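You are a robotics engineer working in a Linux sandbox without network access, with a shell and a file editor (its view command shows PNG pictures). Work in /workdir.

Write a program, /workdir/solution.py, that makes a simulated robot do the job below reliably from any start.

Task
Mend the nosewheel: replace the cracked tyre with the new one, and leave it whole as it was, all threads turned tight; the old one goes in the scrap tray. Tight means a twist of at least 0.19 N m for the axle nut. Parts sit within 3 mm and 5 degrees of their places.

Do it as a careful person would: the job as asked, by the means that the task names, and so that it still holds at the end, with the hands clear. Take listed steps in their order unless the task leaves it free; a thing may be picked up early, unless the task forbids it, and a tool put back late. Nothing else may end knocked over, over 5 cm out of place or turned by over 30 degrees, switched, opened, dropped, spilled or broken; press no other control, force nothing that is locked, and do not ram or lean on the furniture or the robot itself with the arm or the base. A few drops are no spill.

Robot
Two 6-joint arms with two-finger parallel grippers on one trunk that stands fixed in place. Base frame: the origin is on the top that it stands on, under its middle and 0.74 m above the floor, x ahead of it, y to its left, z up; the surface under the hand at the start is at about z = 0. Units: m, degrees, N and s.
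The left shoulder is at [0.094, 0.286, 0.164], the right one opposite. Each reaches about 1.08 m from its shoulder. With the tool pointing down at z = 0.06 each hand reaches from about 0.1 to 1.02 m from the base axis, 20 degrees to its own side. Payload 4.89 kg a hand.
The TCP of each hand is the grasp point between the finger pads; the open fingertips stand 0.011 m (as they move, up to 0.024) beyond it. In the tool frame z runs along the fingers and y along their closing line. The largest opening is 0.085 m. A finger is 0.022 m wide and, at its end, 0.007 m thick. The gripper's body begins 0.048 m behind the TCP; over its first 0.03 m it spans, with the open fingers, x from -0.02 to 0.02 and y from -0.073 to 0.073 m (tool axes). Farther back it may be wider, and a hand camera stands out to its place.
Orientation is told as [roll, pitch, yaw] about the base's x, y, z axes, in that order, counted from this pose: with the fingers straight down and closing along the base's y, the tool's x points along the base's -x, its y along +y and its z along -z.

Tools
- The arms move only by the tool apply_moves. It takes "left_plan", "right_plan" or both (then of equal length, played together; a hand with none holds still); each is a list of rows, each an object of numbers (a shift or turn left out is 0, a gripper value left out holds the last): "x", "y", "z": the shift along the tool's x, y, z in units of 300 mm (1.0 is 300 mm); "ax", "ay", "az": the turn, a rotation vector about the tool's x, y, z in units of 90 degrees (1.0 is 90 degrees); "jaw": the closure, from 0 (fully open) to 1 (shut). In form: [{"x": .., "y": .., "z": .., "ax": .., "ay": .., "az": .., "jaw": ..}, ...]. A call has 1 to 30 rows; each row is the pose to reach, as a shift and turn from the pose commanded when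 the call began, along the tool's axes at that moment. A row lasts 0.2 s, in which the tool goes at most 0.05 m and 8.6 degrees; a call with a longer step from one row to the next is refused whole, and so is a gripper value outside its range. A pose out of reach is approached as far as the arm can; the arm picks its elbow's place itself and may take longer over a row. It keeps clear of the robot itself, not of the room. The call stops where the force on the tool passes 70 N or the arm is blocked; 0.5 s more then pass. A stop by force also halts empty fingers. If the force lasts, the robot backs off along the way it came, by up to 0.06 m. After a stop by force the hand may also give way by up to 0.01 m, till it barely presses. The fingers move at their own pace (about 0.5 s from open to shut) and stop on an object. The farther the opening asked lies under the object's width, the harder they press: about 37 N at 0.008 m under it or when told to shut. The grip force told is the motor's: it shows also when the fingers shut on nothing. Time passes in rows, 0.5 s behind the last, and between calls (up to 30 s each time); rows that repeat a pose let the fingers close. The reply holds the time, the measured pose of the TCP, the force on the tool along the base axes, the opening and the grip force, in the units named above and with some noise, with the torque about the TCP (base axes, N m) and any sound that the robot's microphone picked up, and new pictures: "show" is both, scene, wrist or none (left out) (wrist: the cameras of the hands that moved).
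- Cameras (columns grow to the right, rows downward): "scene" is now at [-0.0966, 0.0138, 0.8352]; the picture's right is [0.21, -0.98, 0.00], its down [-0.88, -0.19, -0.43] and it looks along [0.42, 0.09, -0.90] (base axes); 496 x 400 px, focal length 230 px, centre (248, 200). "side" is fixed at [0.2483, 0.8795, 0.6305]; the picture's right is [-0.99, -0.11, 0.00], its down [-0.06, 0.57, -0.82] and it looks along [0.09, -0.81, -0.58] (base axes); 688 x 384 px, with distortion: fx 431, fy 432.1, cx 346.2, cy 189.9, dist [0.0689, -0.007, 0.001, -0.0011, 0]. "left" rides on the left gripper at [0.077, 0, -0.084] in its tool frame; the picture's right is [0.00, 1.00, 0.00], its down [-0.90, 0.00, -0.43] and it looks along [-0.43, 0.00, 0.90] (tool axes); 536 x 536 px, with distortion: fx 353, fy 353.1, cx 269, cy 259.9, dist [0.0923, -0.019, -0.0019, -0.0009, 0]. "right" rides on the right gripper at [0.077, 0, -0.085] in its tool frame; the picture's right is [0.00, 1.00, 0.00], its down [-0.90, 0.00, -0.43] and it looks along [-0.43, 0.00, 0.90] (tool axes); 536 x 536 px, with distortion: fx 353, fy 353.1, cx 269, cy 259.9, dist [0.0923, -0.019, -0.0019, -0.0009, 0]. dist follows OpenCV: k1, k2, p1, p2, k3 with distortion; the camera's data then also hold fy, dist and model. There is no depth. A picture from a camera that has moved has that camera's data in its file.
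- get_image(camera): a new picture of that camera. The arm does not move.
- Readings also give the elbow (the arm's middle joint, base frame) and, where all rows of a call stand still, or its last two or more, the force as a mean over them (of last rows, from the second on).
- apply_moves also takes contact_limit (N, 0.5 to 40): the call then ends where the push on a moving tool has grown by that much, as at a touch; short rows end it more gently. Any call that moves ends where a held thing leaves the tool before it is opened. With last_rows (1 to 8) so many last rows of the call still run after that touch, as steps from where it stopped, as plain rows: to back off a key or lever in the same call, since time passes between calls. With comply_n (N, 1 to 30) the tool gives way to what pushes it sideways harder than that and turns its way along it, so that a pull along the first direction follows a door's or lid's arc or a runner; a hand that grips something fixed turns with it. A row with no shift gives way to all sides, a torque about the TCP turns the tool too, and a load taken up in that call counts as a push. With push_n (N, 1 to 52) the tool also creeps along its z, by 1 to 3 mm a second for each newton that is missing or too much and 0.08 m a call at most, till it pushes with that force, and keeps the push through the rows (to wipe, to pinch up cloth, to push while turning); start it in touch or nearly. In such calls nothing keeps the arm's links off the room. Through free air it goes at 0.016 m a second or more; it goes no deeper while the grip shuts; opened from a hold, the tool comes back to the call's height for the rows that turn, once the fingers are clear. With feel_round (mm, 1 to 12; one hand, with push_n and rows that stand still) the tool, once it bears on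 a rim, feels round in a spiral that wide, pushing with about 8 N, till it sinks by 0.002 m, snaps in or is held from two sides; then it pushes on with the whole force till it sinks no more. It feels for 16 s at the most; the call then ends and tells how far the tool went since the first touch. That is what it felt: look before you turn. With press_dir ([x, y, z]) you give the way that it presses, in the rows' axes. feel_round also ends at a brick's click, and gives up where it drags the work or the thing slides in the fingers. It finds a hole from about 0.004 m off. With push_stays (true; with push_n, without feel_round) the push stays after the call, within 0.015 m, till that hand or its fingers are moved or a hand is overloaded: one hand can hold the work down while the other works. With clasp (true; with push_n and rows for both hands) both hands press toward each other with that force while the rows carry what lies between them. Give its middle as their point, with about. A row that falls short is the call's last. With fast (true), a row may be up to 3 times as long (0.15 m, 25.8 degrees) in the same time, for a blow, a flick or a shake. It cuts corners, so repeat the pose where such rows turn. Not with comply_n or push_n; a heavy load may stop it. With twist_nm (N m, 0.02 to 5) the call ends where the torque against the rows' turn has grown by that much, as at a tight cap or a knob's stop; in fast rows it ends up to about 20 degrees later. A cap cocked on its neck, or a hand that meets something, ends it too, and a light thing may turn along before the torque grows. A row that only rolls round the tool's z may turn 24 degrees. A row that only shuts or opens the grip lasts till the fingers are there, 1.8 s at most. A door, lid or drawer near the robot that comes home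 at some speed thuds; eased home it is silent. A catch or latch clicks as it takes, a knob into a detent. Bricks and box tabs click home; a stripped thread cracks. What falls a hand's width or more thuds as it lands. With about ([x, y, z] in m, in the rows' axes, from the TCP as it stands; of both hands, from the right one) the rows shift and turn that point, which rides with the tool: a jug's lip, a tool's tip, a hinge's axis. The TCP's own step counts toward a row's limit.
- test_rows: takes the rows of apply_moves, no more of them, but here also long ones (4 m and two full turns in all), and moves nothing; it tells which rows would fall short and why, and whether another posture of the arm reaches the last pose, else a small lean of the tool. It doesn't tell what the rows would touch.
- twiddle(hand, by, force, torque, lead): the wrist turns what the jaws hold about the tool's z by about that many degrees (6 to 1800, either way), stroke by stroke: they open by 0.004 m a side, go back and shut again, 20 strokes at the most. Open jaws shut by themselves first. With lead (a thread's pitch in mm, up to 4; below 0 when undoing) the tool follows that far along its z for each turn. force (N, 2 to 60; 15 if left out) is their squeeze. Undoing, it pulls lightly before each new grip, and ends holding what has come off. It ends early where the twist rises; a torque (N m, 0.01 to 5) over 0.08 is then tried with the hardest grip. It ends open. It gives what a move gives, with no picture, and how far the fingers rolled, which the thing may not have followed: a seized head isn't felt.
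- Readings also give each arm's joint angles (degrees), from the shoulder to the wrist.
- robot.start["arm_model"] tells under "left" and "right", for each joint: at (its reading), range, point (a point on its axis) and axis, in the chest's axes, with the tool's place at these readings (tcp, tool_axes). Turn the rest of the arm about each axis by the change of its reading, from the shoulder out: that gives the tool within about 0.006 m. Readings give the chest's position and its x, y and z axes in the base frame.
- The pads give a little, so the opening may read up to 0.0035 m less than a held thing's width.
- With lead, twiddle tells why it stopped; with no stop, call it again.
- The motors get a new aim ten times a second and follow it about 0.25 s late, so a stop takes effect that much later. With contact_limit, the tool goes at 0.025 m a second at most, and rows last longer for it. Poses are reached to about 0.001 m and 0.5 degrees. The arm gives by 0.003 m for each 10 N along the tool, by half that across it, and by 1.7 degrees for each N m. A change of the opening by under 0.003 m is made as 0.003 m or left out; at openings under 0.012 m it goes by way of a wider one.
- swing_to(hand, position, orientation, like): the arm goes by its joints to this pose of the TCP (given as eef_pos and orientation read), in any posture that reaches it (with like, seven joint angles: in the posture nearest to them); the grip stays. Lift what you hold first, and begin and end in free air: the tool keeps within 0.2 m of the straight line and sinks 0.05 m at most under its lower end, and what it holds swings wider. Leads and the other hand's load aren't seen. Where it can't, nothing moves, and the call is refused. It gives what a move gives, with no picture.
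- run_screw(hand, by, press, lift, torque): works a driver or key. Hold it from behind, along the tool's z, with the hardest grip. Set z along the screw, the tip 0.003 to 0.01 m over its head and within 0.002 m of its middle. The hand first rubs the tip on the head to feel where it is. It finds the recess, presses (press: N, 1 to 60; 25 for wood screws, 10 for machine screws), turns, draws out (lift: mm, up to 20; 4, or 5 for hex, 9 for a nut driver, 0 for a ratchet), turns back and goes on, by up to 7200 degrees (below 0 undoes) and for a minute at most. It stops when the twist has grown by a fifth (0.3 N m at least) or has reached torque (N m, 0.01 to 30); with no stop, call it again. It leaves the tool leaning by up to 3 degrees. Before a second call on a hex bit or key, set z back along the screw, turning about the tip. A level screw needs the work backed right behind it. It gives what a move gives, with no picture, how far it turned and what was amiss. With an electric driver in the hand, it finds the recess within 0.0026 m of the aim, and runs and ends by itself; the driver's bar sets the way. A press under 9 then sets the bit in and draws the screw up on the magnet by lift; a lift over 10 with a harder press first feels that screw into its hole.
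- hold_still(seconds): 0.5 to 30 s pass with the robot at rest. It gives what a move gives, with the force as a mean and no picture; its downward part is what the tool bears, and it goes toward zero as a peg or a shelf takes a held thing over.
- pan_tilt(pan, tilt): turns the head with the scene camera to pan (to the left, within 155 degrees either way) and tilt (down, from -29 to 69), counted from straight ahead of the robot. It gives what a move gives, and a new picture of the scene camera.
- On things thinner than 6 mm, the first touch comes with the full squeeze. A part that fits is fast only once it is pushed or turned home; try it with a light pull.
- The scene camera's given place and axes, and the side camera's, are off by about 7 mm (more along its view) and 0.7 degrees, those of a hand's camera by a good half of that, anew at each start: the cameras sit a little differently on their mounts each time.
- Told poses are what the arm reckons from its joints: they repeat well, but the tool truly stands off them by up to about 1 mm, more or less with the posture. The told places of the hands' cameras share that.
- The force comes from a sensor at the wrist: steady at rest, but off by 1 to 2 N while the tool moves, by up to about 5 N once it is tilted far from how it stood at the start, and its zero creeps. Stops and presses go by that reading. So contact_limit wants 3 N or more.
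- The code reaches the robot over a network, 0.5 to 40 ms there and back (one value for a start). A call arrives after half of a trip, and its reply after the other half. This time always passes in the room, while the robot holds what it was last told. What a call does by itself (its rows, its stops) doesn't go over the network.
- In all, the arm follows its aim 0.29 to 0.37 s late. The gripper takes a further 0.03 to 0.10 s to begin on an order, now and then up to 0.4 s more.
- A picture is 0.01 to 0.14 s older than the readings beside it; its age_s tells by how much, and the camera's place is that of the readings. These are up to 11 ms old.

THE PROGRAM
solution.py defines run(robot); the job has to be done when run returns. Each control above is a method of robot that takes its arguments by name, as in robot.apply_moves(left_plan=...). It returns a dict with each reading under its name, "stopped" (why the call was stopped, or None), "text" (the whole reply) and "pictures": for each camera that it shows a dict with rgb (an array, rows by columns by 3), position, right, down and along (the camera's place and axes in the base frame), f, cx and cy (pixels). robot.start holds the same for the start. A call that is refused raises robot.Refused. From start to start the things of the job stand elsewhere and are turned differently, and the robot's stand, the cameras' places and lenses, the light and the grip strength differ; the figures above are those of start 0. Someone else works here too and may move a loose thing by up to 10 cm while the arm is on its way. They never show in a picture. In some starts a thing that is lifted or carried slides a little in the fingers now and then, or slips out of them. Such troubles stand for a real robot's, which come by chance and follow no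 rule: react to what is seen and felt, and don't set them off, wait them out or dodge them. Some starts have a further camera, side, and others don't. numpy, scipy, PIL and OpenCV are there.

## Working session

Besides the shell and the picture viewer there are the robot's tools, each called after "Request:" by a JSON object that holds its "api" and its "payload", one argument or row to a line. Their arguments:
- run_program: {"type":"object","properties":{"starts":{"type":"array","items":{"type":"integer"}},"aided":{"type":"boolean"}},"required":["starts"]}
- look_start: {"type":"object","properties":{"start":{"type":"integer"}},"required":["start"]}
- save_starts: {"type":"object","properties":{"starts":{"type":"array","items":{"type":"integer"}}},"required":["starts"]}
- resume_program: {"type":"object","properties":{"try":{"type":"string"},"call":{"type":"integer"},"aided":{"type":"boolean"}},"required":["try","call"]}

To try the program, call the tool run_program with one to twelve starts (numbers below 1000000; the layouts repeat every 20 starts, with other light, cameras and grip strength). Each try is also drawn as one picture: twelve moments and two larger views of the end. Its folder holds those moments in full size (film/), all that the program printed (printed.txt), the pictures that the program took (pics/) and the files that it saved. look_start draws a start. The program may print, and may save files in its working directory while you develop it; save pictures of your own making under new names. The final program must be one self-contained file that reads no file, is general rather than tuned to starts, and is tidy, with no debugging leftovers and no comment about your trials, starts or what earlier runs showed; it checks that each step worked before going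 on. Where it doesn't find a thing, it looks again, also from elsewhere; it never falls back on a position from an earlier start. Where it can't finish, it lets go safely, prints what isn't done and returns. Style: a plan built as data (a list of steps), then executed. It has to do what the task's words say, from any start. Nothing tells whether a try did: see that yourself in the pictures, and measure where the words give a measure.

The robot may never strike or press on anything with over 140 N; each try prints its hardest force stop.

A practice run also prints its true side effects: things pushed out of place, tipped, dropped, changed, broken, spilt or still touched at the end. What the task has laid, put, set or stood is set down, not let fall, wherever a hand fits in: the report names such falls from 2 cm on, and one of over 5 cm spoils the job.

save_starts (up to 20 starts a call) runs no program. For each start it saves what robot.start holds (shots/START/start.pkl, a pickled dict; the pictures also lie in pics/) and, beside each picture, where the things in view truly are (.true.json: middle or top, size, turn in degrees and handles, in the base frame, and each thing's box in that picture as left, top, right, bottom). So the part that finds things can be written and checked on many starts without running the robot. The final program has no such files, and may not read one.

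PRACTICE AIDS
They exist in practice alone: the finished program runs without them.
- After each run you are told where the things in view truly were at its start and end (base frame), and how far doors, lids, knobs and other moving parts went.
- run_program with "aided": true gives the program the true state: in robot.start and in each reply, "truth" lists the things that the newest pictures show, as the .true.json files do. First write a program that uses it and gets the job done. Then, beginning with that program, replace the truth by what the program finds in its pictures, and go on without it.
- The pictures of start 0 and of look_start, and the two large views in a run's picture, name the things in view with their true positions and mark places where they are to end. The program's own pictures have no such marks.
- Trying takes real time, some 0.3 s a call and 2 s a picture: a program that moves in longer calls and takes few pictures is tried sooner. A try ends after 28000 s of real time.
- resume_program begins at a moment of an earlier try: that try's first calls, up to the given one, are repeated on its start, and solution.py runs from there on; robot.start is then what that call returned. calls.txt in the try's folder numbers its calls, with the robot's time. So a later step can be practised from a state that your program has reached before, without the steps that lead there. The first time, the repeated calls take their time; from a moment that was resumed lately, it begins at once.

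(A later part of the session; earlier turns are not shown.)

```bash
cd /workdir && cat dev/build.sh && dev/build.sh clean && wc solution.py && cat src/a_head.py src/b_vision.py
```

```text
#!/bin/bash
cd /workdir; cat src/[a-z]_*.py > dev/clean.py
if [ "$1" = clean ]; then cp dev/clean.py solution.py; else cat dev/clean.py "$@" dev/debug.py > solution.py; fi
python3 -m pyflakes dev/clean.py 2>/dev/null; python3 -c "import runpy,os; os.chdir('/tmp'); runpy.run_path('/workdir/solution.py')"; wc -l dev/clean.py
1136 dev/clean.py
 1136  6491 53131 solution.py
"""Replaces the cracked tyre of the nosewheel.

The left arm is folded away. The right one takes cap, nut, spacer and outer rim
off the upright axle and lays them on the mat, sets the cracked tyre into the
tray, and builds the wheel up again round the new tyre. Every loose thing is
looked for afresh before it is gripped. Lengths are in m, angles in degrees; a
pose is [x, y, z, roll, pitch, yaw] of the TCP in the base frame.
"""
from collections import namedtuple
from itertools import islice

import cv2
import numpy as np
from scipy.spatial.transform import Rotation

# radius, brim: the outline seen from above and its height over the foot;
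# width: the opening that holds it; hold: the fingertips' height over the foot;
# seat: the foot's height on the axle; ring: it is held from inside its bore.
Part = namedtuple("Part", "name colour radius brim height width hold seat ring")
CAP = Part("cap", "gold", 0.0093, 0.010, 0.015, 0.0184, 0.0015, 0.106, False)
NUT = Part("nut", "gold", 0.0133, 0.010, 0.010, 0.0264, 0.0015, 0.094, False)
SPACER = Part("spacer", "plain", 0.009, 0.010, 0.010, 0.018, 0.0015, 0.084, False)
RIM = Part("outer rim", "red", 0.029, 0.017, 0.027, 0.026, 0.0185, 0.057, False)
OLD_TYRE = Part("cracked tyre", "plain", 0.045, 0.018, 0.028, 0.0295, 0.0135, 0.043, True)
NEW_TYRE = OLD_TYRE._replace(name="new tyre", colour="black", hold=0.011)
PARTS = (CAP, NUT, SPACER, RIM, OLD_TYRE, NEW_TYRE)

# floor: the height of what it lies on; facing: "up", "down", "aside" or "unclear";
# top: the bearing of its upper side, if that faces aside.
Lie = namedtuple("Lie", "place floor facing top")

AXLE_TOP = 0.114
WHEEL_TOP = RIM.seat + RIM.brim
INNER_RIM_TOP = 0.057
THREAD_START = 0.100        # height of the nut's foot where the thread takes it
PITCH = 0.001
TWIST_AIM, TWIST_LEAST = 0.33, 0.25     # N m; both leave a margin over the 0.19 that the nut must hold
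TRAY_SIZE = (0.15, 0.13)
TRAY_FLOOR, TRAY_TOP = 0.004, 0.03
LEAFLET_HALF, LEAFLET_LEAN, LEAFLET_DEPTH, LEAFLET_TOP = 0.21, 0.148, 0.195, 0.265

BENCH_MIDDLE, BENCH_HALF = np.array([0.3, 0.05]), np.array([0.45, 0.7])
CRUISE = 0.170              # TCP height at which a load clears the axle
OVERHEAD = 0.44             # TCP height at which the hand clears everything
CAMERA_OUT = 0.077          # the hand camera's distance from the tool's axis
NARROW = 0.014              # opening that fits into a tyre, astride the axle
LOOK_LEANS = (0, 12, 24)    # a positive lean raises the hand's camera
GRIP_LEANS = (0, 8, -8, 16, -16, 24, -24, 32)
STEEPEST = 66               # the lean at which an overturned part is laid down


class Trouble(Exception):
    """A step did not work out; it may be tried again."""


def unit(degrees):
    return np.array([np.cos(np.radians(degrees)), np.sin(np.radians(degrees))])


def bearing(vector):
    return np.degrees(np.arctan2(vector[1], vector[0]))


def wrap(degrees):
    return (degrees + 180) % 360 - 180


def apart(a, b):
    return float(np.hypot(a[0] - b[0], a[1] - b[1]))


def upright(place, z, yaw):
    return np.array([place[0], place[1], z, 0.0, 0.0, yaw])


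def raised(pose, dz):
    return pose + [0, 0, dz, 0, 0, 0]


def tool_axes(pose):
    return Rotation.from_euler("xyz", pose[3:], degrees=True).as_matrix() * [-1, 1, -1]


def tip(opening):
    """How far the fingertips stand beyond the TCP at this opening."""
    return np.sqrt(0.0575 ** 2 - (opening / 2 - 0.0055) ** 2) - 0.033


def sight(radius):
    """How far the TCP stands from a thing of this radius for the camera to see it whole from above."""
    return CAMERA_OUT - max(radius - 0.02, 0.0)


def grips(part, lie):
    """The ways to hold the part as it lies: its measures in that grip, the yaws (None for any) and the leans."""
    if lie.facing in ("up", "unclear"):
        return [(part, None, GRIP_LEANS)]
    height = part.height if lie.facing == "down" else 2 * part.radius
    across = part._replace(width=2 * part.radius, height=height, hold=max(height / 2 - 0.005, 0.003))
    leans = sorted(GRIP_LEANS)
    if lie.facing == "down":
        return [(across, None, leans)]
    return [(across, [lie.top + 180], leans), (across, [lie.top], leans),
            (across._replace(width=part.height), [lie.top + 90, lie.top - 90], GRIP_LEANS)]


def gap_for(part):
    """The opening at which the fingers come down on the part and leave it."""
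    return NARROW if part.ring else part.width + 0.016


def grip_height(part, foot):
    """TCP height at which the part is held when its foot is at this height."""
    return foot + part.hold + tip(part.width)


# ---------------------------------------------------------------- seeing

# Tests on the logarithms of red/green, blue/green and green, each against the mat's.
COLOURS = {
    "mat": lambda r, b, g: (r < 0.145) & (abs(b) < 0.1) & (g > -1.0),
    "ground": lambda r, b, g: ((r < 0.145) & (g > -1.0)) | (b > 0.12),
    "plain": lambda r, b, g: (r >= 0.145) & (r < 0.6) & (b > -0.3) & (b < 0.1),
    "paper": lambda r, b, g: (r >= 0.145) & (r < 0.5) & (abs(b) < 0.2) & (g > -0.25),
    "black": lambda r, b, g: (r < 0.45) & (abs(b) < 0.12) & (g + 0.02 - 1.2 * r < -1.0),
    "red": lambda r, b, g: (r > 0.8) & (b > -0.5 * r),
    "orange": lambda r, b, g: (r > 0.6) & (b < -0.8 * r),
    "gold": lambda r, b, g: (r > 0.1) & (r < 0.7) & (b < -0.5),
}


class Patch:
    """A square grid of points on a level plane."""

    def __init__(self, middle, half, z, step):
        self.step = step
        self.corner = np.asarray(middle[:2]) - half
        nx, ny = np.round(2 * np.broadcast_to(half, 2) / step).astype(int) + 1
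        x, y = np.meshgrid(np.arange(nx), np.arange(ny))
        self.points = np.dstack([self.place(np.dstack([x, y])), np.full(x.shape, z)])

    def place(self, cell):
        return self.corner + np.asarray(cell) * self.step

    def cell(self, places):
        """The rows and columns nearest to these places."""
        cells = np.round((places - self.corner) / self.step).astype(int)[..., ::-1]
        return tuple(np.moveaxis(np.clip(cells, 0, np.array(self.points.shape[:2]) - 1), -1, 0))


class View:
    """A picture with its camera; its colours are told against the mat's."""

    def __init__(self, picture, correction=0.0):
        self.position = np.array(picture["position"]) + correction
        self.axes = np.array([picture["right"], picture["down"], picture["along"]])
        f = picture["f"]
        self.focus = np.array([f, picture.get("fy", f)])
        self.centre = np.array([picture["cx"], picture["cy"]])
        self.dist = picture.get("dist", np.zeros(5))
        logs = np.log(cv2.GaussianBlur(np.float32(picture["rgb"]), (0, 0), 0.8) + 8)
        tones = np.dstack([logs[..., 0] - logs[..., 1], logs[..., 2] - logs[..., 1], logs[..., 1]])
        r, b, g = tones[::3, ::3].reshape(-1, 3).T
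        teal = (r < -0.1) & (r > -0.6) & (b > -0.3) & (b < 0.1) & (g > 4.2)
        if teal.sum() < 200:
            raise Trouble("the picture shows too little of the mat")
        self.tones = np.float32(tones - [np.median(v[teal]) for v in (r, b, g)])

    def pixels(self, points):
        local = (points - self.position) @ self.axes.T
        x, y = np.moveaxis(local[..., :2] / np.maximum(local[..., 2:], 1e-3), -1, 0)
        k1, k2, p1, p2, k3 = self.dist
        rr = np.minimum(x * x + y * y, 2.0)
        bend = 1 + rr * (k1 + rr * (k2 + rr * k3))
        u = x * bend + 2 * p1 * x * y + p2 * (rr + 2 * x * x)
        v = y * bend + 2 * p2 * x * y + p1 * (rr + 2 * y * y)
        return np.stack([u, v], -1) * self.focus + self.centre

    def sample(self, points):
        """The three tones at a table of points; NaN outside the picture."""
        tones = cv2.remap(self.tones, np.float32(self.pixels(points)), None, cv2.INTER_LINEAR,
                          borderMode=cv2.BORDER_CONSTANT, borderValue=(np.nan,) * 3)
        return np.moveaxis(tones, -1, 0)

    def shows(self, colour, points):
        return COLOURS[colour](*self.sample(points))


def circle_points(middle, radii, z, count=72):
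    """A table of points, one row for each direction and one column for each radius."""
    flat = np.asarray(middle[:2]) + unit(np.arange(count) * 360 / count).T[:, None] * np.c_[radii]
    return np.dstack([flat, np.full(flat.shape[:2], z)])


def match_rings(view, rings, patch):
    """Where rings (inner radius, outer radius, colour, wanted) fit best; and how well, 0 to 1."""
    tones = view.sample(patch.points)
    span = int(max(ring[1] for ring in rings) / patch.step)
    radius = np.hypot(*np.mgrid[-span:span + 1, -span:span + 1]) * patch.step
    score = 1.0
    for inner, outer, colour, wanted in rings:
        kernel = np.float32((radius >= inner) & (radius <= outer))
        fits = np.float32((COLOURS[colour](*tones) == wanted) & np.isfinite(tones[0]))
        score = score * cv2.filter2D(fits, -1, kernel / kernel.sum(), borderType=cv2.BORDER_CONSTANT)
    _, best, _, cell = cv2.minMaxLoc(cv2.GaussianBlur(score, (0, 0), 1.0))
    return patch.place(cell), best


def find_wheel(view):
    """The axle's place by the red rim within the grey tyre, or None."""
    rings = [(0.012, 0.027, "red", True), (0.034, 0.042, "plain", True), (0.06, 0.075, "ground", True)]
    place, score = match_rings(view, rings, Patch(BENCH_MIDDLE, BENCH_HALF, WHEEL_TOP, 0.003))
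    return place if score > 0.15 else None


def find_ring(view, part, middle, half, foot=0.0):
    """The place that looks most like the part's ring round its hole, or None."""
    rings = [(inner * part.radius, outer * part.radius, part.colour, wanted)
             for inner, outer, wanted in ((0.0, 0.22, False), (0.64, 0.89, True), (1.24, 1.42, False))]
    patch = Patch(middle, half, foot + part.height / 2, max(part.radius / 22.5, 0.0007))
    place, score = match_rings(view, rings, patch)
    return place if score > 0.55 else None


def blobs(view, colour, patch):
    """The outlines of the areas of this colour that lie wholly within picture and patch."""
    tones = view.sample(patch.points)
    unseen = np.uint8(~np.isfinite(tones[0]))
    unseen = cv2.dilate(unseen, np.ones((5, 5), np.uint8), borderValue=1)
    mask = cv2.morphologyEx(np.uint8(COLOURS[colour](*tones)), cv2.MORPH_CLOSE, np.ones((3, 3), np.uint8))
    lines = [line[:, 0] for line in cv2.findContours(mask, cv2.RETR_EXTERNAL, cv2.CHAIN_APPROX_NONE)[0]]
    return [np.float32(patch.place(line)) for line in lines
            if len(line) > 8 and not unseen[line[:, 1], line[:, 0]].any()]


def find_part(view, part, middle, half, foot=0.0):
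    """The places in this view that look like the part, the nearest to the middle first."""
    places = []
    lines = [] if part.ring else blobs(view, part.colour, Patch(middle, half, foot + part.height / 2, 0.001))
    for centre, sides, _ in map(cv2.minAreaRect, lines):
        if 1.6 * part.radius < max(sides) < 2 * part.radius + 0.7 * part.height and min(sides) > 0.7 * part.height:
            places.append(np.array(centre))
    ring = find_ring(view, part, middle, half, foot)
    if ring is not None and all(apart(ring, place) > part.radius for place in places):
        places.append(ring)
    return sorted(places, key=lambda place: apart(place, middle))


def find_tray(view):
    """The tray's middle, or None."""
    for line in blobs(view, "orange", Patch(BENCH_MIDDLE, BENCH_HALF, TRAY_TOP, 0.002)):
        centre, sides, _ = cv2.minAreaRect(line)
        if np.allclose(sorted(sides, reverse=True), TRAY_SIZE, atol=0.025):
            return np.array(centre)
    return None


def fit_outline(view, part, guess, foot):
    """The middle of the part's round outline near the guess, or None if it is not round."""
    middle = np.asarray(guess[:2])
    radii = np.arange(0.55 * part.radius, 1.5 * part.radius, 0.0001)
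    for _ in range(3):
        points = circle_points(middle, radii, foot + part.brim)
        inside = view.shows(part.colour, points)
        ends = inside[:, :-1] & ~inside[:, 1:]
        nearest = np.argmin(np.where(ends, abs(radii[:-1] - part.radius), 1.0), axis=1)
        edge = points[np.arange(len(points)), nearest, :2][ends.any(axis=1)] - middle
        if len(edge) < len(points) / 2:
            return None
        terms, weights = np.c_[2 * edge, np.ones(len(edge))], np.ones(len(edge))
        for _ in range(8):
            fit = np.linalg.lstsq(terms * weights[:, None], (edge ** 2).sum(axis=1) * weights, rcond=None)[0]
            radius = np.sqrt(abs(fit[2] + fit[:2] @ fit[:2]))
            errors = abs(np.linalg.norm(edge - fit[:2], axis=1) - radius)
            weights = 1 / (1 + (errors / max(1.5 * np.median(errors), 0.0002)) ** 2)
        middle = middle + fit[:2]
    on_circle = (errors < 0.0004 + 0.015 * part.radius).sum() / len(points)
    return middle if on_circle > 0.7 and abs(radius - part.radius) < 0.001 + 0.05 * part.radius else None


def upside_down(view, part, middle, floor):
    """An upturned cap shows its dark hole; an upturned rim hides its ring of spots."""
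    if part is CAP:
        light = view.sample(circle_points(middle, np.linspace(0.0005, 0.006, 12), floor + part.brim))[2]
        return np.percentile(light, 3) < np.median(light) - 0.5
    return part is RIM and view.shows(part.colour, circle_points(middle, [0.021], floor + part.brim)).mean() > 0.9


def find_lie(view, part, guess, floor):
    """How the part near the guess lies, seen from above."""
    middle = fit_outline(view, part, guess, floor)
    place = guess if middle is None else middle
    if upside_down(view, part, place, floor):
        return Lie(place, floor, "down", None)
    if middle is not None:
        return Lie(place, floor, "up", None)
    lines = [] if part.ring else blobs(view, part.colour, Patch(guess, 1.8 * part.radius, floor + part.radius, 0.0002))
    if not lines:
        return Lie(guess, floor, "unclear", None)
    line = max(lines, key=cv2.contourArea)
    middle, sides, angle = cv2.minAreaRect(line)
    if min(sides) > 0.92 * 2 * part.radius:
        return Lie(np.array(middle), floor, "unclear", None)
    axis = angle + 90 * (sides[0] > sides[1])
    along, across = (line - middle) @ unit(axis), abs((line - middle) @ unit(axis + 90))
    ends = [np.ptp(np.r_[0, across[side * along > 0.42 * min(sides)]]) for side in (1, -1)]
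    return Lie(np.array(middle), floor, "aside", axis + 180 * (ends[0] > ends[1]))


def fingers_fit(view, part, place, yaw):
    """Whether both open fingers come down on bare mat beside the part."""
    reach = part.width / 2 + np.linspace(0.007, 0.017, 4)
    along, across = np.meshgrid(np.linspace(-0.012, 0.012, 7), np.r_[-reach, reach])
    flat = place + along[..., None] * unit(yaw) + across[..., None] * unit(yaw + 90)
    return view.shows("mat", np.dstack([flat, np.full(along.shape, 0.005)])).all()


def free_yaws(view, part, place, yaws):
    """The yaws at which the fingers miss the part's neighbours, and the shift that this needs."""
    for out in (0.0, 0.006) if part.width > 1.9 * part.radius else ():
        fitting = [yaw for yaw in yaws if fingers_fit(view, part, place + out * unit(yaw), yaw)]
        if fitting:
            return fitting, out
    return yaws, 0.0


def find_leaflet(views):
    """The middle of the leaflet's foot line and the bearing in which it leans, or None."""
    def spots(across, rise):
        return [(side * a, h * LEAFLET_LEAN, max(h, 0) * LEAFLET_TOP) for a in across for h in rise for side in (-1, 1)]

    def best_of(poses, margin):
        edge = LEAFLET_HALF - margin
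        groups = [("paper", True, spots(np.linspace(0.02, edge, 5), [4 * margin])),
                  ("paper", True, spots([edge], [0.15, 0.3, 0.5, 0.7])),
                  ("mat", True, spots(np.linspace(0.02, edge, 5), [-margin / LEAFLET_LEAN])),
                  ("paper", False, spots([LEAFLET_HALF + margin], [0.03, 0.1, 0.2, 0.3]))]
        back, score = unit(poses[:, 2]).T[:, None], 1.0
        for colour, wanted, local in groups:
            u, v, z = np.array(local).T
            flat = poses[:, None, :2] + back * v[:, None] + back[..., ::-1] * [-1, 1] * u[:, None]
            points = np.dstack([flat, np.broadcast_to(z, flat.shape[:2])])
            tones = np.stack([view.sample(points) for view in views], axis=1)
            seen = np.isfinite(tones[0])
            fits = (COLOURS[colour](*tones) == wanted) & seen
            score = score * (fits.sum(axis=0) / np.maximum(seen.sum(axis=0), 1)).mean(axis=1)
        return poses[score > 0.98 * score.max()].mean(axis=0), score.max()

    pose = np.array([0.45, BENCH_MIDDLE[1], 0.0])
    for span, step, margin in (((0.3, 0.55, 48), (0.02, 0.025, 6), 0.02), ((0.03, 0.036, 8), (0.004, 0.004, 1), 0.006)):
        grid = np.meshgrid(*[np.arange(-a, a + b / 2, b) for a, b in zip(span, step)])
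        pose, score = best_of(pose + np.stack(grid, -1).reshape(-1, 3), margin)
    return (pose[:2], pose[2]) if score > 0.12 else None
```

```bash
cd /workdir && cat src/c_arm.py
```

```text
# ---------------------------------------------------------------- moving

SHOULDER_Z, UPPER_ARM, FOREARM = 0.164, 0.425, 0.392
WRIST_ASIDE, WRIST_AHEAD, TOOL_LENGTH = 0.134, 0.1, 0.242
SHORTEST, LONGEST = 0.12, 0.813     # from shoulder to the forearm's end


def between(start, end, pace, turn_pace):
    """Evenly spaced poses after start, up to end."""
    change = end - start
    count = max(np.linalg.norm(change[:3]) / pace, abs(change[3:]).sum() / turn_pace, 1)
    count = int(np.ceil(count - 1e-6))
    return [start + change * (i + 1) / count for i in range(count)]


def rod(start, end, radius, count):
    return np.c_[np.linspace(start, end, count), np.full(count, radius)]


class Arm:
    """One arm, moved by absolute poses. Its yaw is not wrapped: it follows the wrist."""

    def __init__(self, robot, side):
        model = robot.start["arm_model"][side]
        self.robot, self.side = robot, side
        self.base = np.array(model["point"][0][:2])
        self.sense = np.sign(model["axis"][0][2])
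        self.reply = robot.start
        self.aim = self.pose()
        self.lens = np.zeros(3)     # what the camera's told place lacks, in tool axes
        self.load = None
        self.level = 0              # the lean at which the load lies level
        self.gap = 0.085            # the opening that lets go of what it last gripped

    def read(self, name):
        return self.reply[f"{self.side}_{name}"]

    def pose(self):
        pose = np.r_[self.read("eef_pos"), self.read("orientation")]
        joints = self.read("joint angles")
        by_joints = self.sense * (joints[0] - joints[-1])
        pose[5] = by_joints + wrap(pose[5] - by_joints)
        return pose

    def heard(self, sound):
        return any(line.startswith("heard") and sound in line for line in self.reply["text"].splitlines())

    def heading(self, place):
        """The bearing of the arm's plane when the wrist is over this place."""
        out = np.asarray(place[:2]) - self.base
        return bearing(out) - self.sense * np.degrees(np.arcsin(min(WRIST_ASIDE / np.linalg.norm(out), 1)))

    def skeleton(self, pose):
        """The wrist, the bend behind it and the forearm's end; the directions ahead and aside."""
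        along = tool_axes(pose)[:, 2]
        wrist = pose[:3] - TOOL_LENGTH * along
        heading = self.heading(wrist)
        ahead, aside = np.r_[unit(heading), 0], self.sense * np.r_[unit(heading + 90), 0]
        link = self.sense * np.cross(along, aside)
        bend = wrist - WRIST_AHEAD * link / np.linalg.norm(link)
        return wrist, bend, bend - WRIST_ASIDE * aside, ahead, aside

    def ceiling(self, pose):
        """The greatest height to which this pose can be raised."""
        end = self.skeleton(pose)[2]
        return pose[2] + SHOULDER_Z - end[2] + np.sqrt(max((LONGEST - 0.002) ** 2 - apart(end, self.base) ** 2, 0))

    def balls(self, pose):
        """Balls (x, y, z, radius) that cover fingers and load, and others for the rest; None if out of reach."""
        wrist, bend, end, ahead, aside = self.skeleton(pose)
        shoulder, half = np.r_[self.base, SHOULDER_Z], min(self.gap, 0.05) / 2
        span = np.linalg.norm(end - shoulder)
        if not SHORTEST < span < LONGEST or apart(wrist, self.base) < WRIST_ASIDE + 0.02:
            return None
        rise = np.arctan2(end[2] - SHOULDER_Z, (end - shoulder) @ ahead)
        rise += np.arccos((UPPER_ARM ** 2 + span ** 2 - FOREARM ** 2) / (2 * UPPER_ARM * span))
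        elbow = shoulder + UPPER_ARM * (np.cos(rise) * ahead + [0, 0, np.sin(rise)])
        finger = np.array([(0, half + 0.004, 0.012, 0.012), (0, half + 0.007, -0.01, 0.015),
                           (0, half + 0.016, -0.038, 0.02)])
        knuckles = [(0, 0.052, -0.065, 0.024), (0, -0.052, -0.065, 0.024)]
        camera = [(CAMERA_OUT, 0, -0.092, 0.034), (0.045, 0, -0.125, 0.03)]
        load = np.zeros((0, 4))
        if self.load and self.load.radius > 0.02:
            load = np.c_[circle_points((0, 0), [self.load.radius - 0.012], 0.026, 8)[:, 0], np.full(8, 0.014)]
        front = np.r_[finger, finger * [1, -1, 1, 1], load]
        hand = np.r_[knuckles, camera, rod((0, 0, -0.09), (0, 0, -0.262), 0.044, 6)]
        for balls in (front, hand):
            balls[:, :3] = pose[:3] + balls[:, :3] @ tool_axes(pose).T
        return front, np.r_[hand, rod(wrist, bend + 0.2 * (bend - wrist), 0.042, 4),
                            rod(bend, end - 0.015 * aside, 0.042, 5), rod(end, elbow, 0.042, 12),
                            rod(elbow - 0.015 * aside, elbow + 0.15 * aside, 0.06, 4),
                            rod(shoulder + 0.158 * aside, elbow + 0.138 * aside, 0.06, 10)]

    def rows(self, poses, opening=None):
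        axes, rows = tool_axes(self.aim), []
        for pose in poses:
            turn = Rotation.from_matrix(axes.T @ tool_axes(pose)).as_rotvec(degrees=True)
            if np.linalg.norm(turn) > 1:
                ways = (turn, turn * (1 - 360 / np.linalg.norm(turn)))
                turn = min(ways, key=lambda way: np.linalg.norm(way - axes[2] * (pose[5] - self.aim[5])))
            values = np.r_[axes.T @ (pose[:3] - self.aim[:3]) / 0.3, turn / 90]
            rows.append(dict(zip(("x", "y", "z", "ax", "ay", "az"), values.tolist())))
            if opening is not None:
                rows[-1]["jaw"] = float(1 - opening / 0.085)
        return {f"{self.side}_plan": rows}

    def reaches(self, poses):
        few = [poses[i] for i in np.unique(np.linspace(0, len(poses) - 1, 25).astype(int))]
        return "short" not in self.robot.test_rows(**self.rows(few))["text"]

    def play(self, poses, opening=None, strict=True, **options):
        """Runs one call. Returns whether it ended at the touch or twist that was asked for."""
        self.reply = self.robot.apply_moves(**self.rows(poses, opening), **options)
        stop, now = self.reply["stopped"] or "", self.pose()
        short = "out of reach" in self.reply["text"]
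        if "row's line" in stop:
            line = np.concatenate([between(a, b, 0.0001, 0.2) for a, b in zip([self.aim] + poses, poses)])
            self.aim = line[np.argmin(np.linalg.norm((line - now) * [1, 1, 1, 0.001, 0.001, 0.001], axis=1))]
        else:
            self.aim = now if stop or short or "push_n" in options else poses[-1]
        asked = "asked" in stop or "feel_round" in options
        if stop and not asked:
            raise Trouble(stop)
        if short and strict:
            raise Trouble("a pose was out of reach")
        return bool(stop)

    def move(self, *goals, pace=0.045, **options):
        poses = [self.aim]
        for goal in goals:
            poses += between(poses[-1], goal, pace, 8.0)
        return any(self.play(poses[i:i + 20], **options) for i in range(1, len(poses), 20))

    def move_to_height(self, z, **options):
        return self.move(raised(self.aim, z - self.aim[2]), **options)

    def spin(self, yaw, lead=0.0, pace=22.0, **options):
        """Rolls the upright tool to this yaw; it rises by lead for each turn to the left."""
        goal = raised(self.aim, lead * (yaw - self.aim[5]) / 360)
        goal[5] = yaw
        return self.play(between(self.aim, goal, 1.0, pace), **options)

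    def grip(self, opening):
        self.play([self.aim], opening)

    def spans(self, part):
        """Whether the shut fingers stand as far apart as they would on this part."""
        return 0.75 * part.width < self.read("opening") < part.width + 0.003

    def rest(self):
        """Stands still for a moment; returns the mean upward force on the tool."""
        self.play([self.aim] * 2)
        return self.read("force")[2]

    def trim(self):
        """In free air: takes up half of what lies between the aim and the measured place."""
        goal = self.aim.copy()
        self.aim = self.aim + np.r_[self.pose()[:3] - goal[:3], 0, 0, 0] / 2
        return goal

    def lower(self, z, pace=0.005, limit=5.0):
        """Goes straight down to z. Returns whether something stopped it twice at one height."""
        goal, last = self.trim(), np.inf
        goal[2] = z
        while self.move(goal, pace=pace, contact_limit=limit, strict=False):
            if last - self.pose()[2] < 0.0007:
                return True
            last = self.pose()[2]
        return False

    def swing(self, heading, out, z, joints):
        """Goes by the joints to an upright pose in the arm's plane at this heading."""
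        place = self.base + out * unit(heading) + self.sense * WRIST_ASIDE * unit(heading + 90)
        self.reply = self.robot.swing_to(
            hand=self.side, position=[*place.tolist(), z], orientation=[0.0, 0.0, float(wrap(heading))],
            like=[float(self.sense * heading), *joints])
        self.aim = self.pose()
        if self.reply["stopped"]:
            raise Trouble(self.reply["stopped"])

    def look(self):
        picture = self.robot.get_image(camera=self.side)["pictures"][self.side]
        return View(picture, tool_axes(self.pose()) @ self.lens)
```

```bash
cd /workdir && cat src/d_job.py
```

```text
# ---------------------------------------------------------------- the job

TRIES = 6
CLUTTER = 0.055             # the height of what may stand where the mat is not bare
SLACKS = (0, 0.012, 0.024)  # how much nearer than usual the fingers may come to things, for want of a better way
LOWEST = 0.02               # the least height of the TCP over the mat
STATIONS = ((0.3, -0.22, 0), (0.27, 0.0, 0), (0.27, 0.22, 0))      # x, y, yaw of the overhead looks
FURTHER_STATIONS = ((0.3, 0.2, 70), (0.27, 0.1, 180), (0.3, -0.15, -90))
FOLDED = (0.253, 0.66, [-10.0, 0.0, 45.0, 35.0, 90.0, 0.0])        # out, height, joints 2 to 7
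PARKED = (0.588, 0.43, [15.0, 0.0, 60.0, 75.0, 90.0, 0.0])


class Job:
    def __init__(self, robot):
        self.robot = robot
        self.left, self.arm = Arm(robot, "left"), Arm(robot, "right")
        self.hub = self.leaflet = self.tray = None
        self.level = 0.0            # what the told heights at the wheel are off by
        self.mounted = {OLD_TYRE, RIM, SPACER, NUT, CAP}
        self.places = {}            # where the loose parts were last known to lie, by name
        self.bench = Patch(BENCH_MIDDLE, BENCH_HALF, 0.0, 0.005)
        self.bare = np.zeros(self.bench.points.shape[:2])       # how far the bare mat reached from each point
        self.walls = (np.inf, -np.inf)                          # x of the wall ahead, y of the one to the right
        self.unsure = False         # whether something went wrong in the present step

    # ---- finding a way

    def room(self, places, but=None):
        """How far the bare mat reaches round these places."""
        room = self.bare[self.bench.cell(places)]
        for part in PARTS:
            if part.name in self.places and not (but and but.name == part.name):
                room = np.minimum(room, np.linalg.norm(places - self.places[part.name], axis=-1) - part.radius)
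        return room

    def clear(self, pose, wheel=True, slack=0.0):
        """Whether the arm at this pose keeps off walls, bench, leaflet, the other arm and the wheel."""
        balls = self.arm.balls(pose)
        if balls is None:
            return False
        flat, z, radii = balls[1][:, :2], balls[1][:, 2], balls[1][:, 3]
        gaps = [self.walls[0] - flat[:, 0] - radii, flat[:, 1] - self.walls[1] - radii,
                z - radii - CLUTTER * (self.room(flat, self.arm.load) < radii)]
        balls = np.r_[balls[0] - [0, 0, 0, slack], balls[1]]
        flat, z, radii = balls[:, :2], balls[:, 2], balls[:, 3]
        if self.leaflet:
            foot, lean = self.leaflet
            back, across = (flat - foot) @ unit(lean), abs((flat - foot) @ unit(lean + 90))
            before = (z * LEAFLET_LEAN - back * LEAFLET_TOP) / np.hypot(LEAFLET_LEAN, LEAFLET_TOP)
            off = np.max([before, back - LEAFLET_DEPTH, z - LEAFLET_TOP, 0 * z], axis=0)
            gaps.append(np.hypot(off, np.maximum(across - LEAFLET_HALF, 0)) - radii - 0.007)
        posts = [(self.left.base, 0.09, 0.1), (self.left.base, 0.075, 0.25)]
        if wheel and self.hub is not None:
            posts += [(self.hub, 0.046, 0.075), (self.hub, 0.015, 0.121 if CAP in self.mounted else AXLE_TOP)]
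        for place, radius, top in posts:
            out = np.linalg.norm(flat - place, axis=1)
            gaps.append(np.hypot(np.maximum(out - radius, 0), np.maximum(z - top, 0)) - radii)
        return np.concatenate(gaps).min() > 0.008

    def route(self, goal, slack=0.0):
        """The lowest clear way that ends over the goal and can go on down to it, or None."""
        arm = self.arm
        wheel = self.hub is None or apart(goal, self.hub) > 0.005
        if not self.clear(goal, wheel, slack):
            return None
        for height in np.arange(CRUISE, OVERHEAD, 0.05):
            way = [arm.aim.copy()] + between(arm.aim, goal, 0.03, 15.0)
            for pose in way:
                pose[2] = min(max(pose[2], height), arm.ceiling(pose))
            descent = between(way[-1], goal, 0.03, 15.0)
            if all(map(self.clear, way[1:])) and all(self.clear(pose, wheel, slack) for pose in descent):
                return way if arm.reaches(way + descent) else None
        return None

    def handy_yaws(self, place):
        """The yaws that the hand can have at this place, the nearest to its present one first."""
        return sorted(self.arm.heading(place) + np.arange(-165, 166, 15), key=lambda yaw: abs(yaw - self.arm.aim[5]))

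    def route_to(self, place, z, out=0.0, leans=(0,), yaws=None, slack=0.0):
        """A route that takes the fingertips out ahead of this place, by the first lean and yaw that will do.

        The hand leans about its closing line."""
        for lean in leans:
            for yaw in yaws or self.handy_yaws(place):
                goal = upright(place + (out + 0.02 * np.sin(np.radians(lean))) * unit(yaw), z, yaw)
                heading = self.arm.heading(goal)
                goal[4:] = lean, heading + wrap(yaw - heading)
                way = abs(goal[5] - heading) < 168 and self.route(goal, slack)
                if way:
                    return way
        return None

    def travel(self, way, opening=None):
        if not way:
            raise Trouble("there is no clear way to go")
        if way[0][2] > self.arm.aim[2] + 0.005:
            self.arm.move(way[0])
        corners = [b for a, b, c in zip(way, way[1:], way[2:]) if abs(a[2] - 2 * b[2] + c[2]) > 0.001]
        self.arm.move(*corners, way[-1], way[-1], opening=opening)

    def look_down(self, place, radius, z=CRUISE):
        """A picture from above of a thing with this radius; None if the hand cannot get there."""
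        way = self.route_to(place, z, sight(radius), LOOK_LEANS)
        if not way:
            return None
        self.travel(way)
        if self.arm.aim[2] > z + 0.005:
            self.arm.move_to_height(z)
        return self.arm.look()

    def overhead_views(self, stations):
        for x, y, yaw in stations:
            way = self.route(upright((x, y), OVERHEAD, yaw))
            if way:
                self.travel(way)
                yield self.arm.look()

    def head_view(self):
        middle = BENCH_MIDDLE if self.hub is None else self.hub
        reply = self.robot.pan_tilt(pan=float(bearing(middle + [0.2, 0.0])), tilt=64.0)
        return View(reply["pictures"]["scene"])

    def wide_views(self):
        """Pictures of the bench from one place after another."""
        yield from self.overhead_views(STATIONS + FURTHER_STATIONS)
        yield self.head_view()

    # ---- getting ready

    def raise_hands(self):
        for arm in (self.arm, self.left):
            arm.move_to_height(OVERHEAD)
        self.left.swing(self.left.sense * self.left.read("joint angles")[0], *FOLDED)

    def find_wheel(self):
        self.hub = find_wheel(View(self.robot.start["pictures"]["scene"]))
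        if self.hub is None:
            self.hub = next((hub for hub in map(find_wheel, self.wide_views()) if hub is not None), None)
        if self.hub is None:
            raise Trouble("the wheel is not in sight")

    def park_left_arm(self):
        """Turns the left arm backward, the way round on which its shoulder misses the wheel."""
        arm = self.left
        heading, to_hub = arm.sense * arm.read("joint angles")[0], self.hub - arm.base
        in_the_way = np.linalg.norm(to_hub) < 0.235 and bearing(to_hub) < heading - 90
        goal = 165.0 if in_the_way else -165.0
        for step in np.linspace(heading, goal, 5)[1:]:
            arm.swing(step, *FOLDED)
        arm.swing(goal, *PARKED)

    def survey(self):
        """Finds the leaflet, the tray, the new tyre, the bare parts of the mat and the walls beyond it."""
        views = list(self.overhead_views(STATIONS)) or list(self.wide_views())
        self.leaflet = find_leaflet(views)
        if not self.leaflet:
            views += self.overhead_views(FURTHER_STATIONS)
            self.leaflet = find_leaflet(views + [self.head_view()])
        bare = np.any([view.shows("mat", self.bench.points) for view in views], axis=0)
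        self.bare = cv2.distanceTransform(np.uint8(bare), cv2.DIST_L2, 5) * self.bench.step
        mat = self.bench.points[self.bare > 0.015]
        self.walls = (mat[:, 0].max() + 0.06, mat[:, 1].min() - 0.06)
        for view in views:
            self.tray = find_tray(view) if self.tray is None else self.tray
            for place in find_part(view, NEW_TYRE, BENCH_MIDDLE, BENCH_HALF):
                self.places.setdefault(NEW_TYRE.name, place)

    def measure_wheel(self):
        """Looks down on the rim from all round, which gives its place and the camera's offset; feels its height."""
        arm, terms, seen = self.arm, [], []
        for offset in (-135, -45, 45, 135, 90, 0, -90):
            guess = seen[0] if seen else self.hub
            yaw = arm.heading(guess) + offset
            goal = upright(guess + sight(RIM.radius) * unit(yaw), CRUISE + WHEEL_TOP - 0.01, yaw)
            way = len(seen) < 4 and self.route(goal)
            if not way:
                continue
            self.travel(way)
            view = arm.look()
            for place in find_part(view, RIM, guess, RIM.radius + 0.04, RIM.seat)[:1]:
                place = fit_outline(view, RIM, place, RIM.seat)
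                if place is not None:
                    terms.append(np.c_[np.eye(2), -tool_axes(arm.pose())[:2, :2]])
                    seen.append(place)
        if len(seen) < 3:
            raise Trouble("the rim was not seen well from three sides")
        terms, seen = np.concatenate(terms), np.concatenate(seen)
        fit = np.linalg.lstsq(terms, seen, rcond=None)[0]
        self.hub = fit[:2]
        if abs(terms @ fit - seen).max() > 0.001:
            raise Trouble("the views of the rim disagree")
        arm.lens[:2] += fit[2:]
        level = self.feel_top(CAP)
        if abs(level) > 0.006:
            raise Trouble("the cap's top was not felt where it was seen")
        self.level = level

    # ---- finding loose things

    def floor(self, place):
        return WHEEL_TOP if apart(place, self.hub) < 0.04 else 0.0

    def spot(self, view, part, middle, half):
        """The places in this view, on the mat or on the wheel, where the part may lie; the nearest first."""
        tyres = [tyre.name for tyre in (OLD_TYRE, NEW_TYRE) if part.ring and tyre is not part]
        others = [self.hub] + [place for name, place in self.places.items() if name in tyres]
        areas = [(middle, half, 0.0), (self.hub, 0.08, WHEEL_TOP)] if view else []
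        places = [place for area in areas for place in find_part(view, part, *area)
                  if self.floor(place) == area[2] and all(apart(place, other) > 0.012 for other in others)]
        return sorted(places, key=lambda place: apart(place, middle))

    def unmistakable(self, part, place):
        """Whether nothing else is to be expected at this place that looks like the part."""
        near_wheel = part.colour != "plain" and apart(place, self.hub) < 0.16
        return part.ring or near_wheel or self.bare[self.bench.cell(place)] > 0

    def examine(self, part, guess):
        """A view from above and how the part lies in it, if it lies near the guess."""
        for _ in range(3):
            view = self.look_down(guess, part.radius)
            for place in self.spot(view, part, guess, 0.16):
                if apart(guess, place) < 0.012:
                    lie = find_lie(view, part, place, self.floor(place))
                    if lie.facing == "up" or self.unmistakable(part, place):
                        return view, lie
                elif self.unmistakable(part, place):
                    guess = place
                    break
            else:
                return None
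        return None

    def locate(self, part):
        """Looks for the part where it last lay, then round there, then all over the bench."""
        def guesses():
            last = self.places.get(part.name)
            if last is not None:
                yield last
                yield from self.spot(self.look_down(last, 0.1, 0.3), part, last, 0.3)
            for view in self.wide_views():
                places = self.spot(view, part, BENCH_MIDDLE, BENCH_HALF)
                yield from sorted(places, key=lambda place: not self.unmistakable(part, place))[:3]

        for guess in guesses():
            found = self.examine(part, guess)
            if found:
                self.places[part.name] = found[1].place
                return found
        raise Trouble(f"the {part.name} is not in sight")

    def locate_tray(self):
        """Finds the tray afresh; returns the view that shows it."""
        def views():
            if self.tray is not None:
                yield self.look_down(self.tray, 0.1, 0.33)
            yield from self.overhead_views(STATIONS + FURTHER_STATIONS)

        for view in filter(None, views()):
            self.tray = find_tray(view)
            if self.tray is not None:
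                return view
        raise Trouble("the tray is not in sight")

    # ---- gripping and laying down

    def seize(self, part, foot, way):
        """Comes down on the part from the end of this way and takes hold of it."""
        arm, z = self.arm, grip_height(part, foot)
        arm.gap = gap_for(part)
        self.travel(way, arm.gap)
        arm.level = round(arm.aim[4])
        arm.lower(z, limit=7)
        if arm.pose()[2] > z + (0.013 if part.ring else 0.02):
            raise Trouble(f"the fingers met something above the {part.name}")
        arm.grip(part.width if part.ring else 0.0)
        if not part.ring and not arm.spans(part):
            raise Trouble(f"the fingers did not close on the {part.name}")

    def holds(self):
        """Whether the load is in the hand; a tyre has to be seen round the fingers."""
        arm = self.arm
        part, pose = arm.load, arm.pose()
        if not part.ring:
            return arm.spans(part)
        points = circle_points(pose, [0.033, 0.036, 0.039], pose[2] - tip(part.width) + 0.009)
        points[..., :2] -= 0.02 * np.sin(np.radians(pose[4])) * unit(pose[5])
        facing = unit(np.arange(72) * 5 - pose[5])[0] < -0.25
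        return arm.look().shows(part.colour, points[facing]).mean() > 0.7

    def check_load(self):
        if not self.holds():
            raise Trouble(f"the {self.arm.load.name} is not in the hand")

    def release(self):
        self.arm.grip(self.arm.gap)
        self.arm.load = None

    def withdraw(self):
        arm = self.arm
        top = min(CRUISE, arm.ceiling(arm.aim))
        for z, pace in ((min(arm.aim[2] + 0.025, top), 0.01), (top, 0.045)):
            if z > arm.aim[2] + 0.002:
                arm.move_to_height(z, pace=pace, strict=False)

    def set_down(self, floor):
        """Lowers the load till it stands on the floor at this height, and lets go."""
        arm, part = self.arm, self.arm.load
        lean = np.radians(arm.aim[4])
        highest = floor + part.height + tip(part.width) + part.radius * abs(np.sin(lean))
        if not arm.lower(highest + 0.003, limit=6):
            arm.lower(floor + 0.015, pace=0.0015, limit=3.5)
        if arm.pose()[2] > highest:
            raise Trouble(f"something lies where the {part.name} was to go")
        self.places[part.name] = arm.pose()[:2] - 0.02 * np.sin(lean) * unit(arm.aim[5])
        self.release()
        self.withdraw()

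    def free_places(self, part):
        """Places on bare mat with room for the part, the nearest to the wheel first."""
        flat, need = self.bench.points[..., :2], max(0.045, part.radius + 0.02)
        distance = np.linalg.norm(flat - self.hub, axis=2)
        free = (self.room(flat, part) > need) & (distance > need + 0.07)
        free &= np.linalg.norm(flat - self.left.base, axis=2) > 0.2
        while free.any():
            place = flat[free][np.argmin(distance[free])]
            yield place
            free &= np.linalg.norm(flat - place, axis=2) > 0.025

    def lay_aside(self):
        """Lays the load on the mat where the hand has room to work."""
        arm = self.arm
        for lean in dict.fromkeys((arm.level, 0)):
            for place in islice(self.free_places(arm.load), 120):
                way = self.route_to(place, LOWEST, leans=[lean])
                if way and (lean == 0 or self.route_to(place, LOWEST)):
                    self.travel(way)
                    near = np.linalg.norm(self.bench.points[..., :2] - place, axis=2) < 0.025
                    self.bare[near] = np.minimum(self.bare[near], 0.04)
                    self.set_down(0.0)
                    return
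        raise Trouble(f"there is no room for the {arm.load.name}")

    def way_to_grip(self, view, part, lie):
        """The part's measures in the best grip that there is room for, and the way to that grip."""
        for slack in SLACKS:
            for held, yaws, leans in grips(part, lie):
                self.arm.gap = gap_for(held)
                yaws, out = free_yaws(view, held, lie.place, yaws or self.handy_yaws(lie.place))
                way = self.route_to(lie.place, grip_height(held, lie.floor), out, leans, yaws, slack)
                if way:
                    return held, way
        raise Trouble(f"the hand has no room to take the {part.name}")

    def pick_up(self, part):
        """Lifts the loose part. One that lies awkwardly is first moved, or turned up by quarters."""
        arm = self.arm
        for _ in range(TRIES):
            view, lie = self.locate(part)
            held, way = self.way_to_grip(view, part, lie)
            self.seize(held, lie.floor, way)
            off_centre = np.linalg.norm(arm.aim[:3] - [*lie.place, grip_height(part, 0.0)]) > 0.003
            arm.load = held
            if held is not part:
                arm.level = STEEPEST
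            self.withdraw()
            self.check_load()
            if lie.facing == "up" and arm.level == 0 and not off_centre:
                return
            self.lay_aside()
        raise Trouble(f"the {part.name} cannot be taken from straight above")

    # ---- work at the axle

    def feel_top(self, part):
        """By how much the part's top on the axle stands higher than it should."""
        arm, opening = self.arm, 0.0 if part is CAP else 0.012
        z = part.seat + part.height + self.level + tip(opening)
        self.travel(self.route_to(self.hub, z), opening)
        if not arm.lower(z + 0.008):
            arm.lower(z - 0.008, pace=0.001, limit=3)
        excess = arm.pose()[2] - z
        self.withdraw()
        return excess

    def foot_on_axle(self, part):
        """The height at which the part is felt on the axle, or a tyre seen there; else None."""
        if part.ring:
            view = self.look_down(self.hub, part.radius, 0.22)
            return None if not view or fit_outline(view, part, self.hub, part.seat) is None else part.seat
        excess = self.feel_top(part)
        return part.seat + excess if excess > -0.004 else None

    def spin_range(self):
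        """The lowest and highest yaw to which the hand can roll where it stands."""
        arm, ends = self.arm, []
        for side in (-1, 1):
            for extent in range(160, -161, -20):
                way = between(arm.aim, upright(arm.aim, arm.aim[2], arm.heading(arm.aim) + side * extent), 1.0, 20.0)
                if all(self.clear(pose, wheel=False) for pose in way) and arm.reaches(way):
                    break
            ends.append(way[-1][5])
        if ends[1] - ends[0] < 50:
            raise Trouble("the hand has no room to turn the nut")
        return ends

    def regrip_nut(self, yaw, foot):
        """Takes the nut afresh at this yaw. Returns the twist that the wrist told while the hand was empty."""
        arm = self.arm
        arm.grip(NUT.width + 0.01)
        arm.move(upright(self.hub, grip_height(NUT, foot + self.level), arm.aim[5]))
        arm.spin(yaw)
        idle_twist = arm.read("moment")[2]
        arm.grip(0.0)
        if not arm.spans(NUT):
            raise Trouble("the fingers did not close on the nut")
        return idle_twist

    def unscrew(self, foot):
        """Turns the nut to the left, stroke by stroke, till it follows a light pull."""
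        arm = self.arm
        low, high = self.spin_range()
        for _ in range(int(14 * 360 / (high - low))):
            self.regrip_nut(low, foot)
            arm.spin(high, lead=PITCH)
            foot = min(foot + PITCH * (high - low) / 360, THREAD_START)
            slack = arm.rest()
            arm.move_to_height(arm.aim[2] + 0.003)
            if slack - arm.rest() < 3.0:
                return
            arm.move_to_height(arm.aim[2] - 0.003)
        raise Trouble("the nut does not come off its thread")

    def screw_on(self):
        """Turns the held nut to the right till it bears on the spacer."""
        arm, turned = self.arm, 0.0
        low, high = self.spin_range()
        while turned < 10 * 360:
            start = arm.aim[5]
            arm.move(upright(self.hub, arm.pose()[2] - 0.001, start))
            if arm.spin(low, lead=PITCH, pace=12.0, twist_nm=0.1):
                return
            turned += start - low
            self.regrip_nut(high, max(THREAD_START - PITCH * turned / 360, NUT.seat))
        raise Trouble("the nut does not take the thread")

    def tighten(self):
        """Turns the nut on in small steps till the wrist feels that it is tight."""
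        arm, twist = self.arm, 0.0
        low, high = self.spin_range()
        zero = self.regrip_nut(min(high, low + 200), NUT.seat)
        arm.spin(arm.aim[5] - 60, pace=2.0, twist_nm=0.2)
        for _ in range(15):
            arm.spin(arm.aim[5] - 2.5)
            twist = max(twist, arm.read("moment")[2] - zero)
            if twist >= TWIST_AIM:
                break
        if twist < TWIST_LEAST:
            raise Trouble("the nut is not tight")

    def press_cap(self):
        arm = self.arm
        z = CAP.seat + CAP.height + self.level + tip(0.0)
        self.travel(self.route_to(self.hub, z), 0.0)
        arm.lower(z - 0.002, pace=0.002)
        for _ in range(16):
            arm.move_to_height(arm.aim[2] - 0.0015)
            if arm.heard("snap") or arm.read("force")[2] > 50:
                break
        self.withdraw()

    def take_off(self, part, foot):
        """Takes the uppermost part off the axle."""
        arm = self.arm
        self.seize(part, foot + self.level, self.route_to(self.hub, grip_height(part, foot)))
        if part is NUT:
            self.unscrew(foot)
        arm.load = part
        arm.move_to_height(arm.aim[2] + 0.018, pace=0.001 if part is CAP else 0.004)
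        arm.move_to_height(CRUISE, pace=0.012, contact_limit=15)
        self.check_load()

    def fetch(self, part):
        """Gets the part into the hand, from the axle or from wherever it lies."""
        foot = self.foot_on_axle(part) if self.unsure else part.seat if part in self.mounted else None
        if foot is None:
            self.mounted.discard(part)
            self.pick_up(part)
        else:
            self.take_off(part, foot)
            self.mounted.discard(part)

    def thread_on(self, part):
        """Lowers the held part over the axle as far as it goes by itself."""
        foot = {NEW_TYRE: INNER_RIM_TOP - part.hold, NUT: THREAD_START, CAP: CAP.seat + 0.002}.get(part, part.seat)
        arm, z = self.arm, grip_height(part, foot + self.level)
        self.travel(self.route_to(self.hub, z))
        arm.lower(grip_height(part, AXLE_TOP + self.level) + 0.006)
        arm.lower(z - 0.004, pace=0.0015, limit=4)
        if arm.pose()[2] > z + 0.0025:
            arm.play([arm.aim] * 3, push_n=6, feel_round=4)
            arm.lower(z - 0.004, pace=0.0015, limit=4)
        if arm.pose()[2] > z + 0.0025 or apart(arm.pose(), self.hub) > 0.005:
            raise Trouble(f"the {part.name} does not go down the axle")
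        self.places.pop(part.name, None)
        self.mounted.add(part)
        arm.load = None

    # ---- the steps of the plan

    def remove(self, part):
        self.fetch(part)
        self.lay_aside()

    def scrap(self, part):
        self.locate_tray()
        self.fetch(part)
        self.travel(self.route_to(self.tray, grip_height(part, TRAY_FLOOR) - 0.005, leans=GRIP_LEANS))
        self.check_load()
        self.set_down(TRAY_FLOOR)
        place = find_ring(self.locate_tray(), part, self.tray, 0.12, TRAY_FLOOR)
        if place is None or apart(place, self.tray) > 0.035:
            raise Trouble(f"the {part.name} is not seen in the tray")

    def fit(self, part):
        self.fetch(part)
        self.thread_on(part)
        if part is NUT:
            self.screw_on()
            self.tighten()
        self.release()
        self.withdraw()
        if part is CAP:
            self.press_cap()
        foot = self.foot_on_axle(part)
        if foot is None or abs(foot - part.seat) > (0.0008 if part is CAP else 0.0015):
            raise Trouble(f"the {part.name} is not down in its place")

    def stand_clear(self):
        self.free_hand()
        next(self.overhead_views(STATIONS), None)

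    # ---- carrying a step out

    def free_hand(self):
        """Lays down what the hand still holds, or lets go, and raises it."""
        arm = self.arm
        if arm.load and not self.holds():
            self.places[arm.load.name], arm.load = arm.pose()[:2], None
        if not arm.load:
            self.release()
        self.withdraw()
        if arm.load:
            self.lay_aside()

    def attempt(self, title, step, *arguments):
        """Carries a step out, again if need be. Returns whether it worked."""
        self.unsure = False
        for _ in range(TRIES):
            try:
                if self.unsure:
                    self.free_hand()
                step(self, *arguments)
                return True
            except (Trouble, self.robot.Refused) as trouble:
                print(f"While trying to {title}: {trouble}.")
                self.unsure = True
        return False


PLAN = [
    ("raise the hands", Job.raise_hands),
    ("find the wheel", Job.find_wheel),
    ("fold the left arm away", Job.park_left_arm),
    ("survey the bench", Job.survey),
    ("measure the wheel", Job.measure_wheel),
    ("pull the cap off", Job.remove, CAP),
    ("unscrew the nut", Job.remove, NUT),
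    ("lift the spacer off", Job.remove, SPACER),
    ("lift the outer rim off", Job.remove, RIM),
    ("put the cracked tyre into the tray", Job.scrap, OLD_TYRE),
    ("fit the new tyre", Job.fit, NEW_TYRE),
    ("fit the outer rim", Job.fit, RIM),
    ("fit the spacer", Job.fit, SPACER),
    ("screw the nut on tight", Job.fit, NUT),
    ("press the cap on", Job.fit, CAP),
]


def run(robot):
    job, steps = Job(robot), list(PLAN)
    while steps and job.attempt(*steps[0]):
        del steps[0]
    undone = [title for title, *_ in steps]
    if not job.attempt("take the hands clear", Job.stand_clear):
        undone.append("take the hands clear")
    print("Not done: " + "; ".join(undone) if undone else "The nosewheel is mended.")
```

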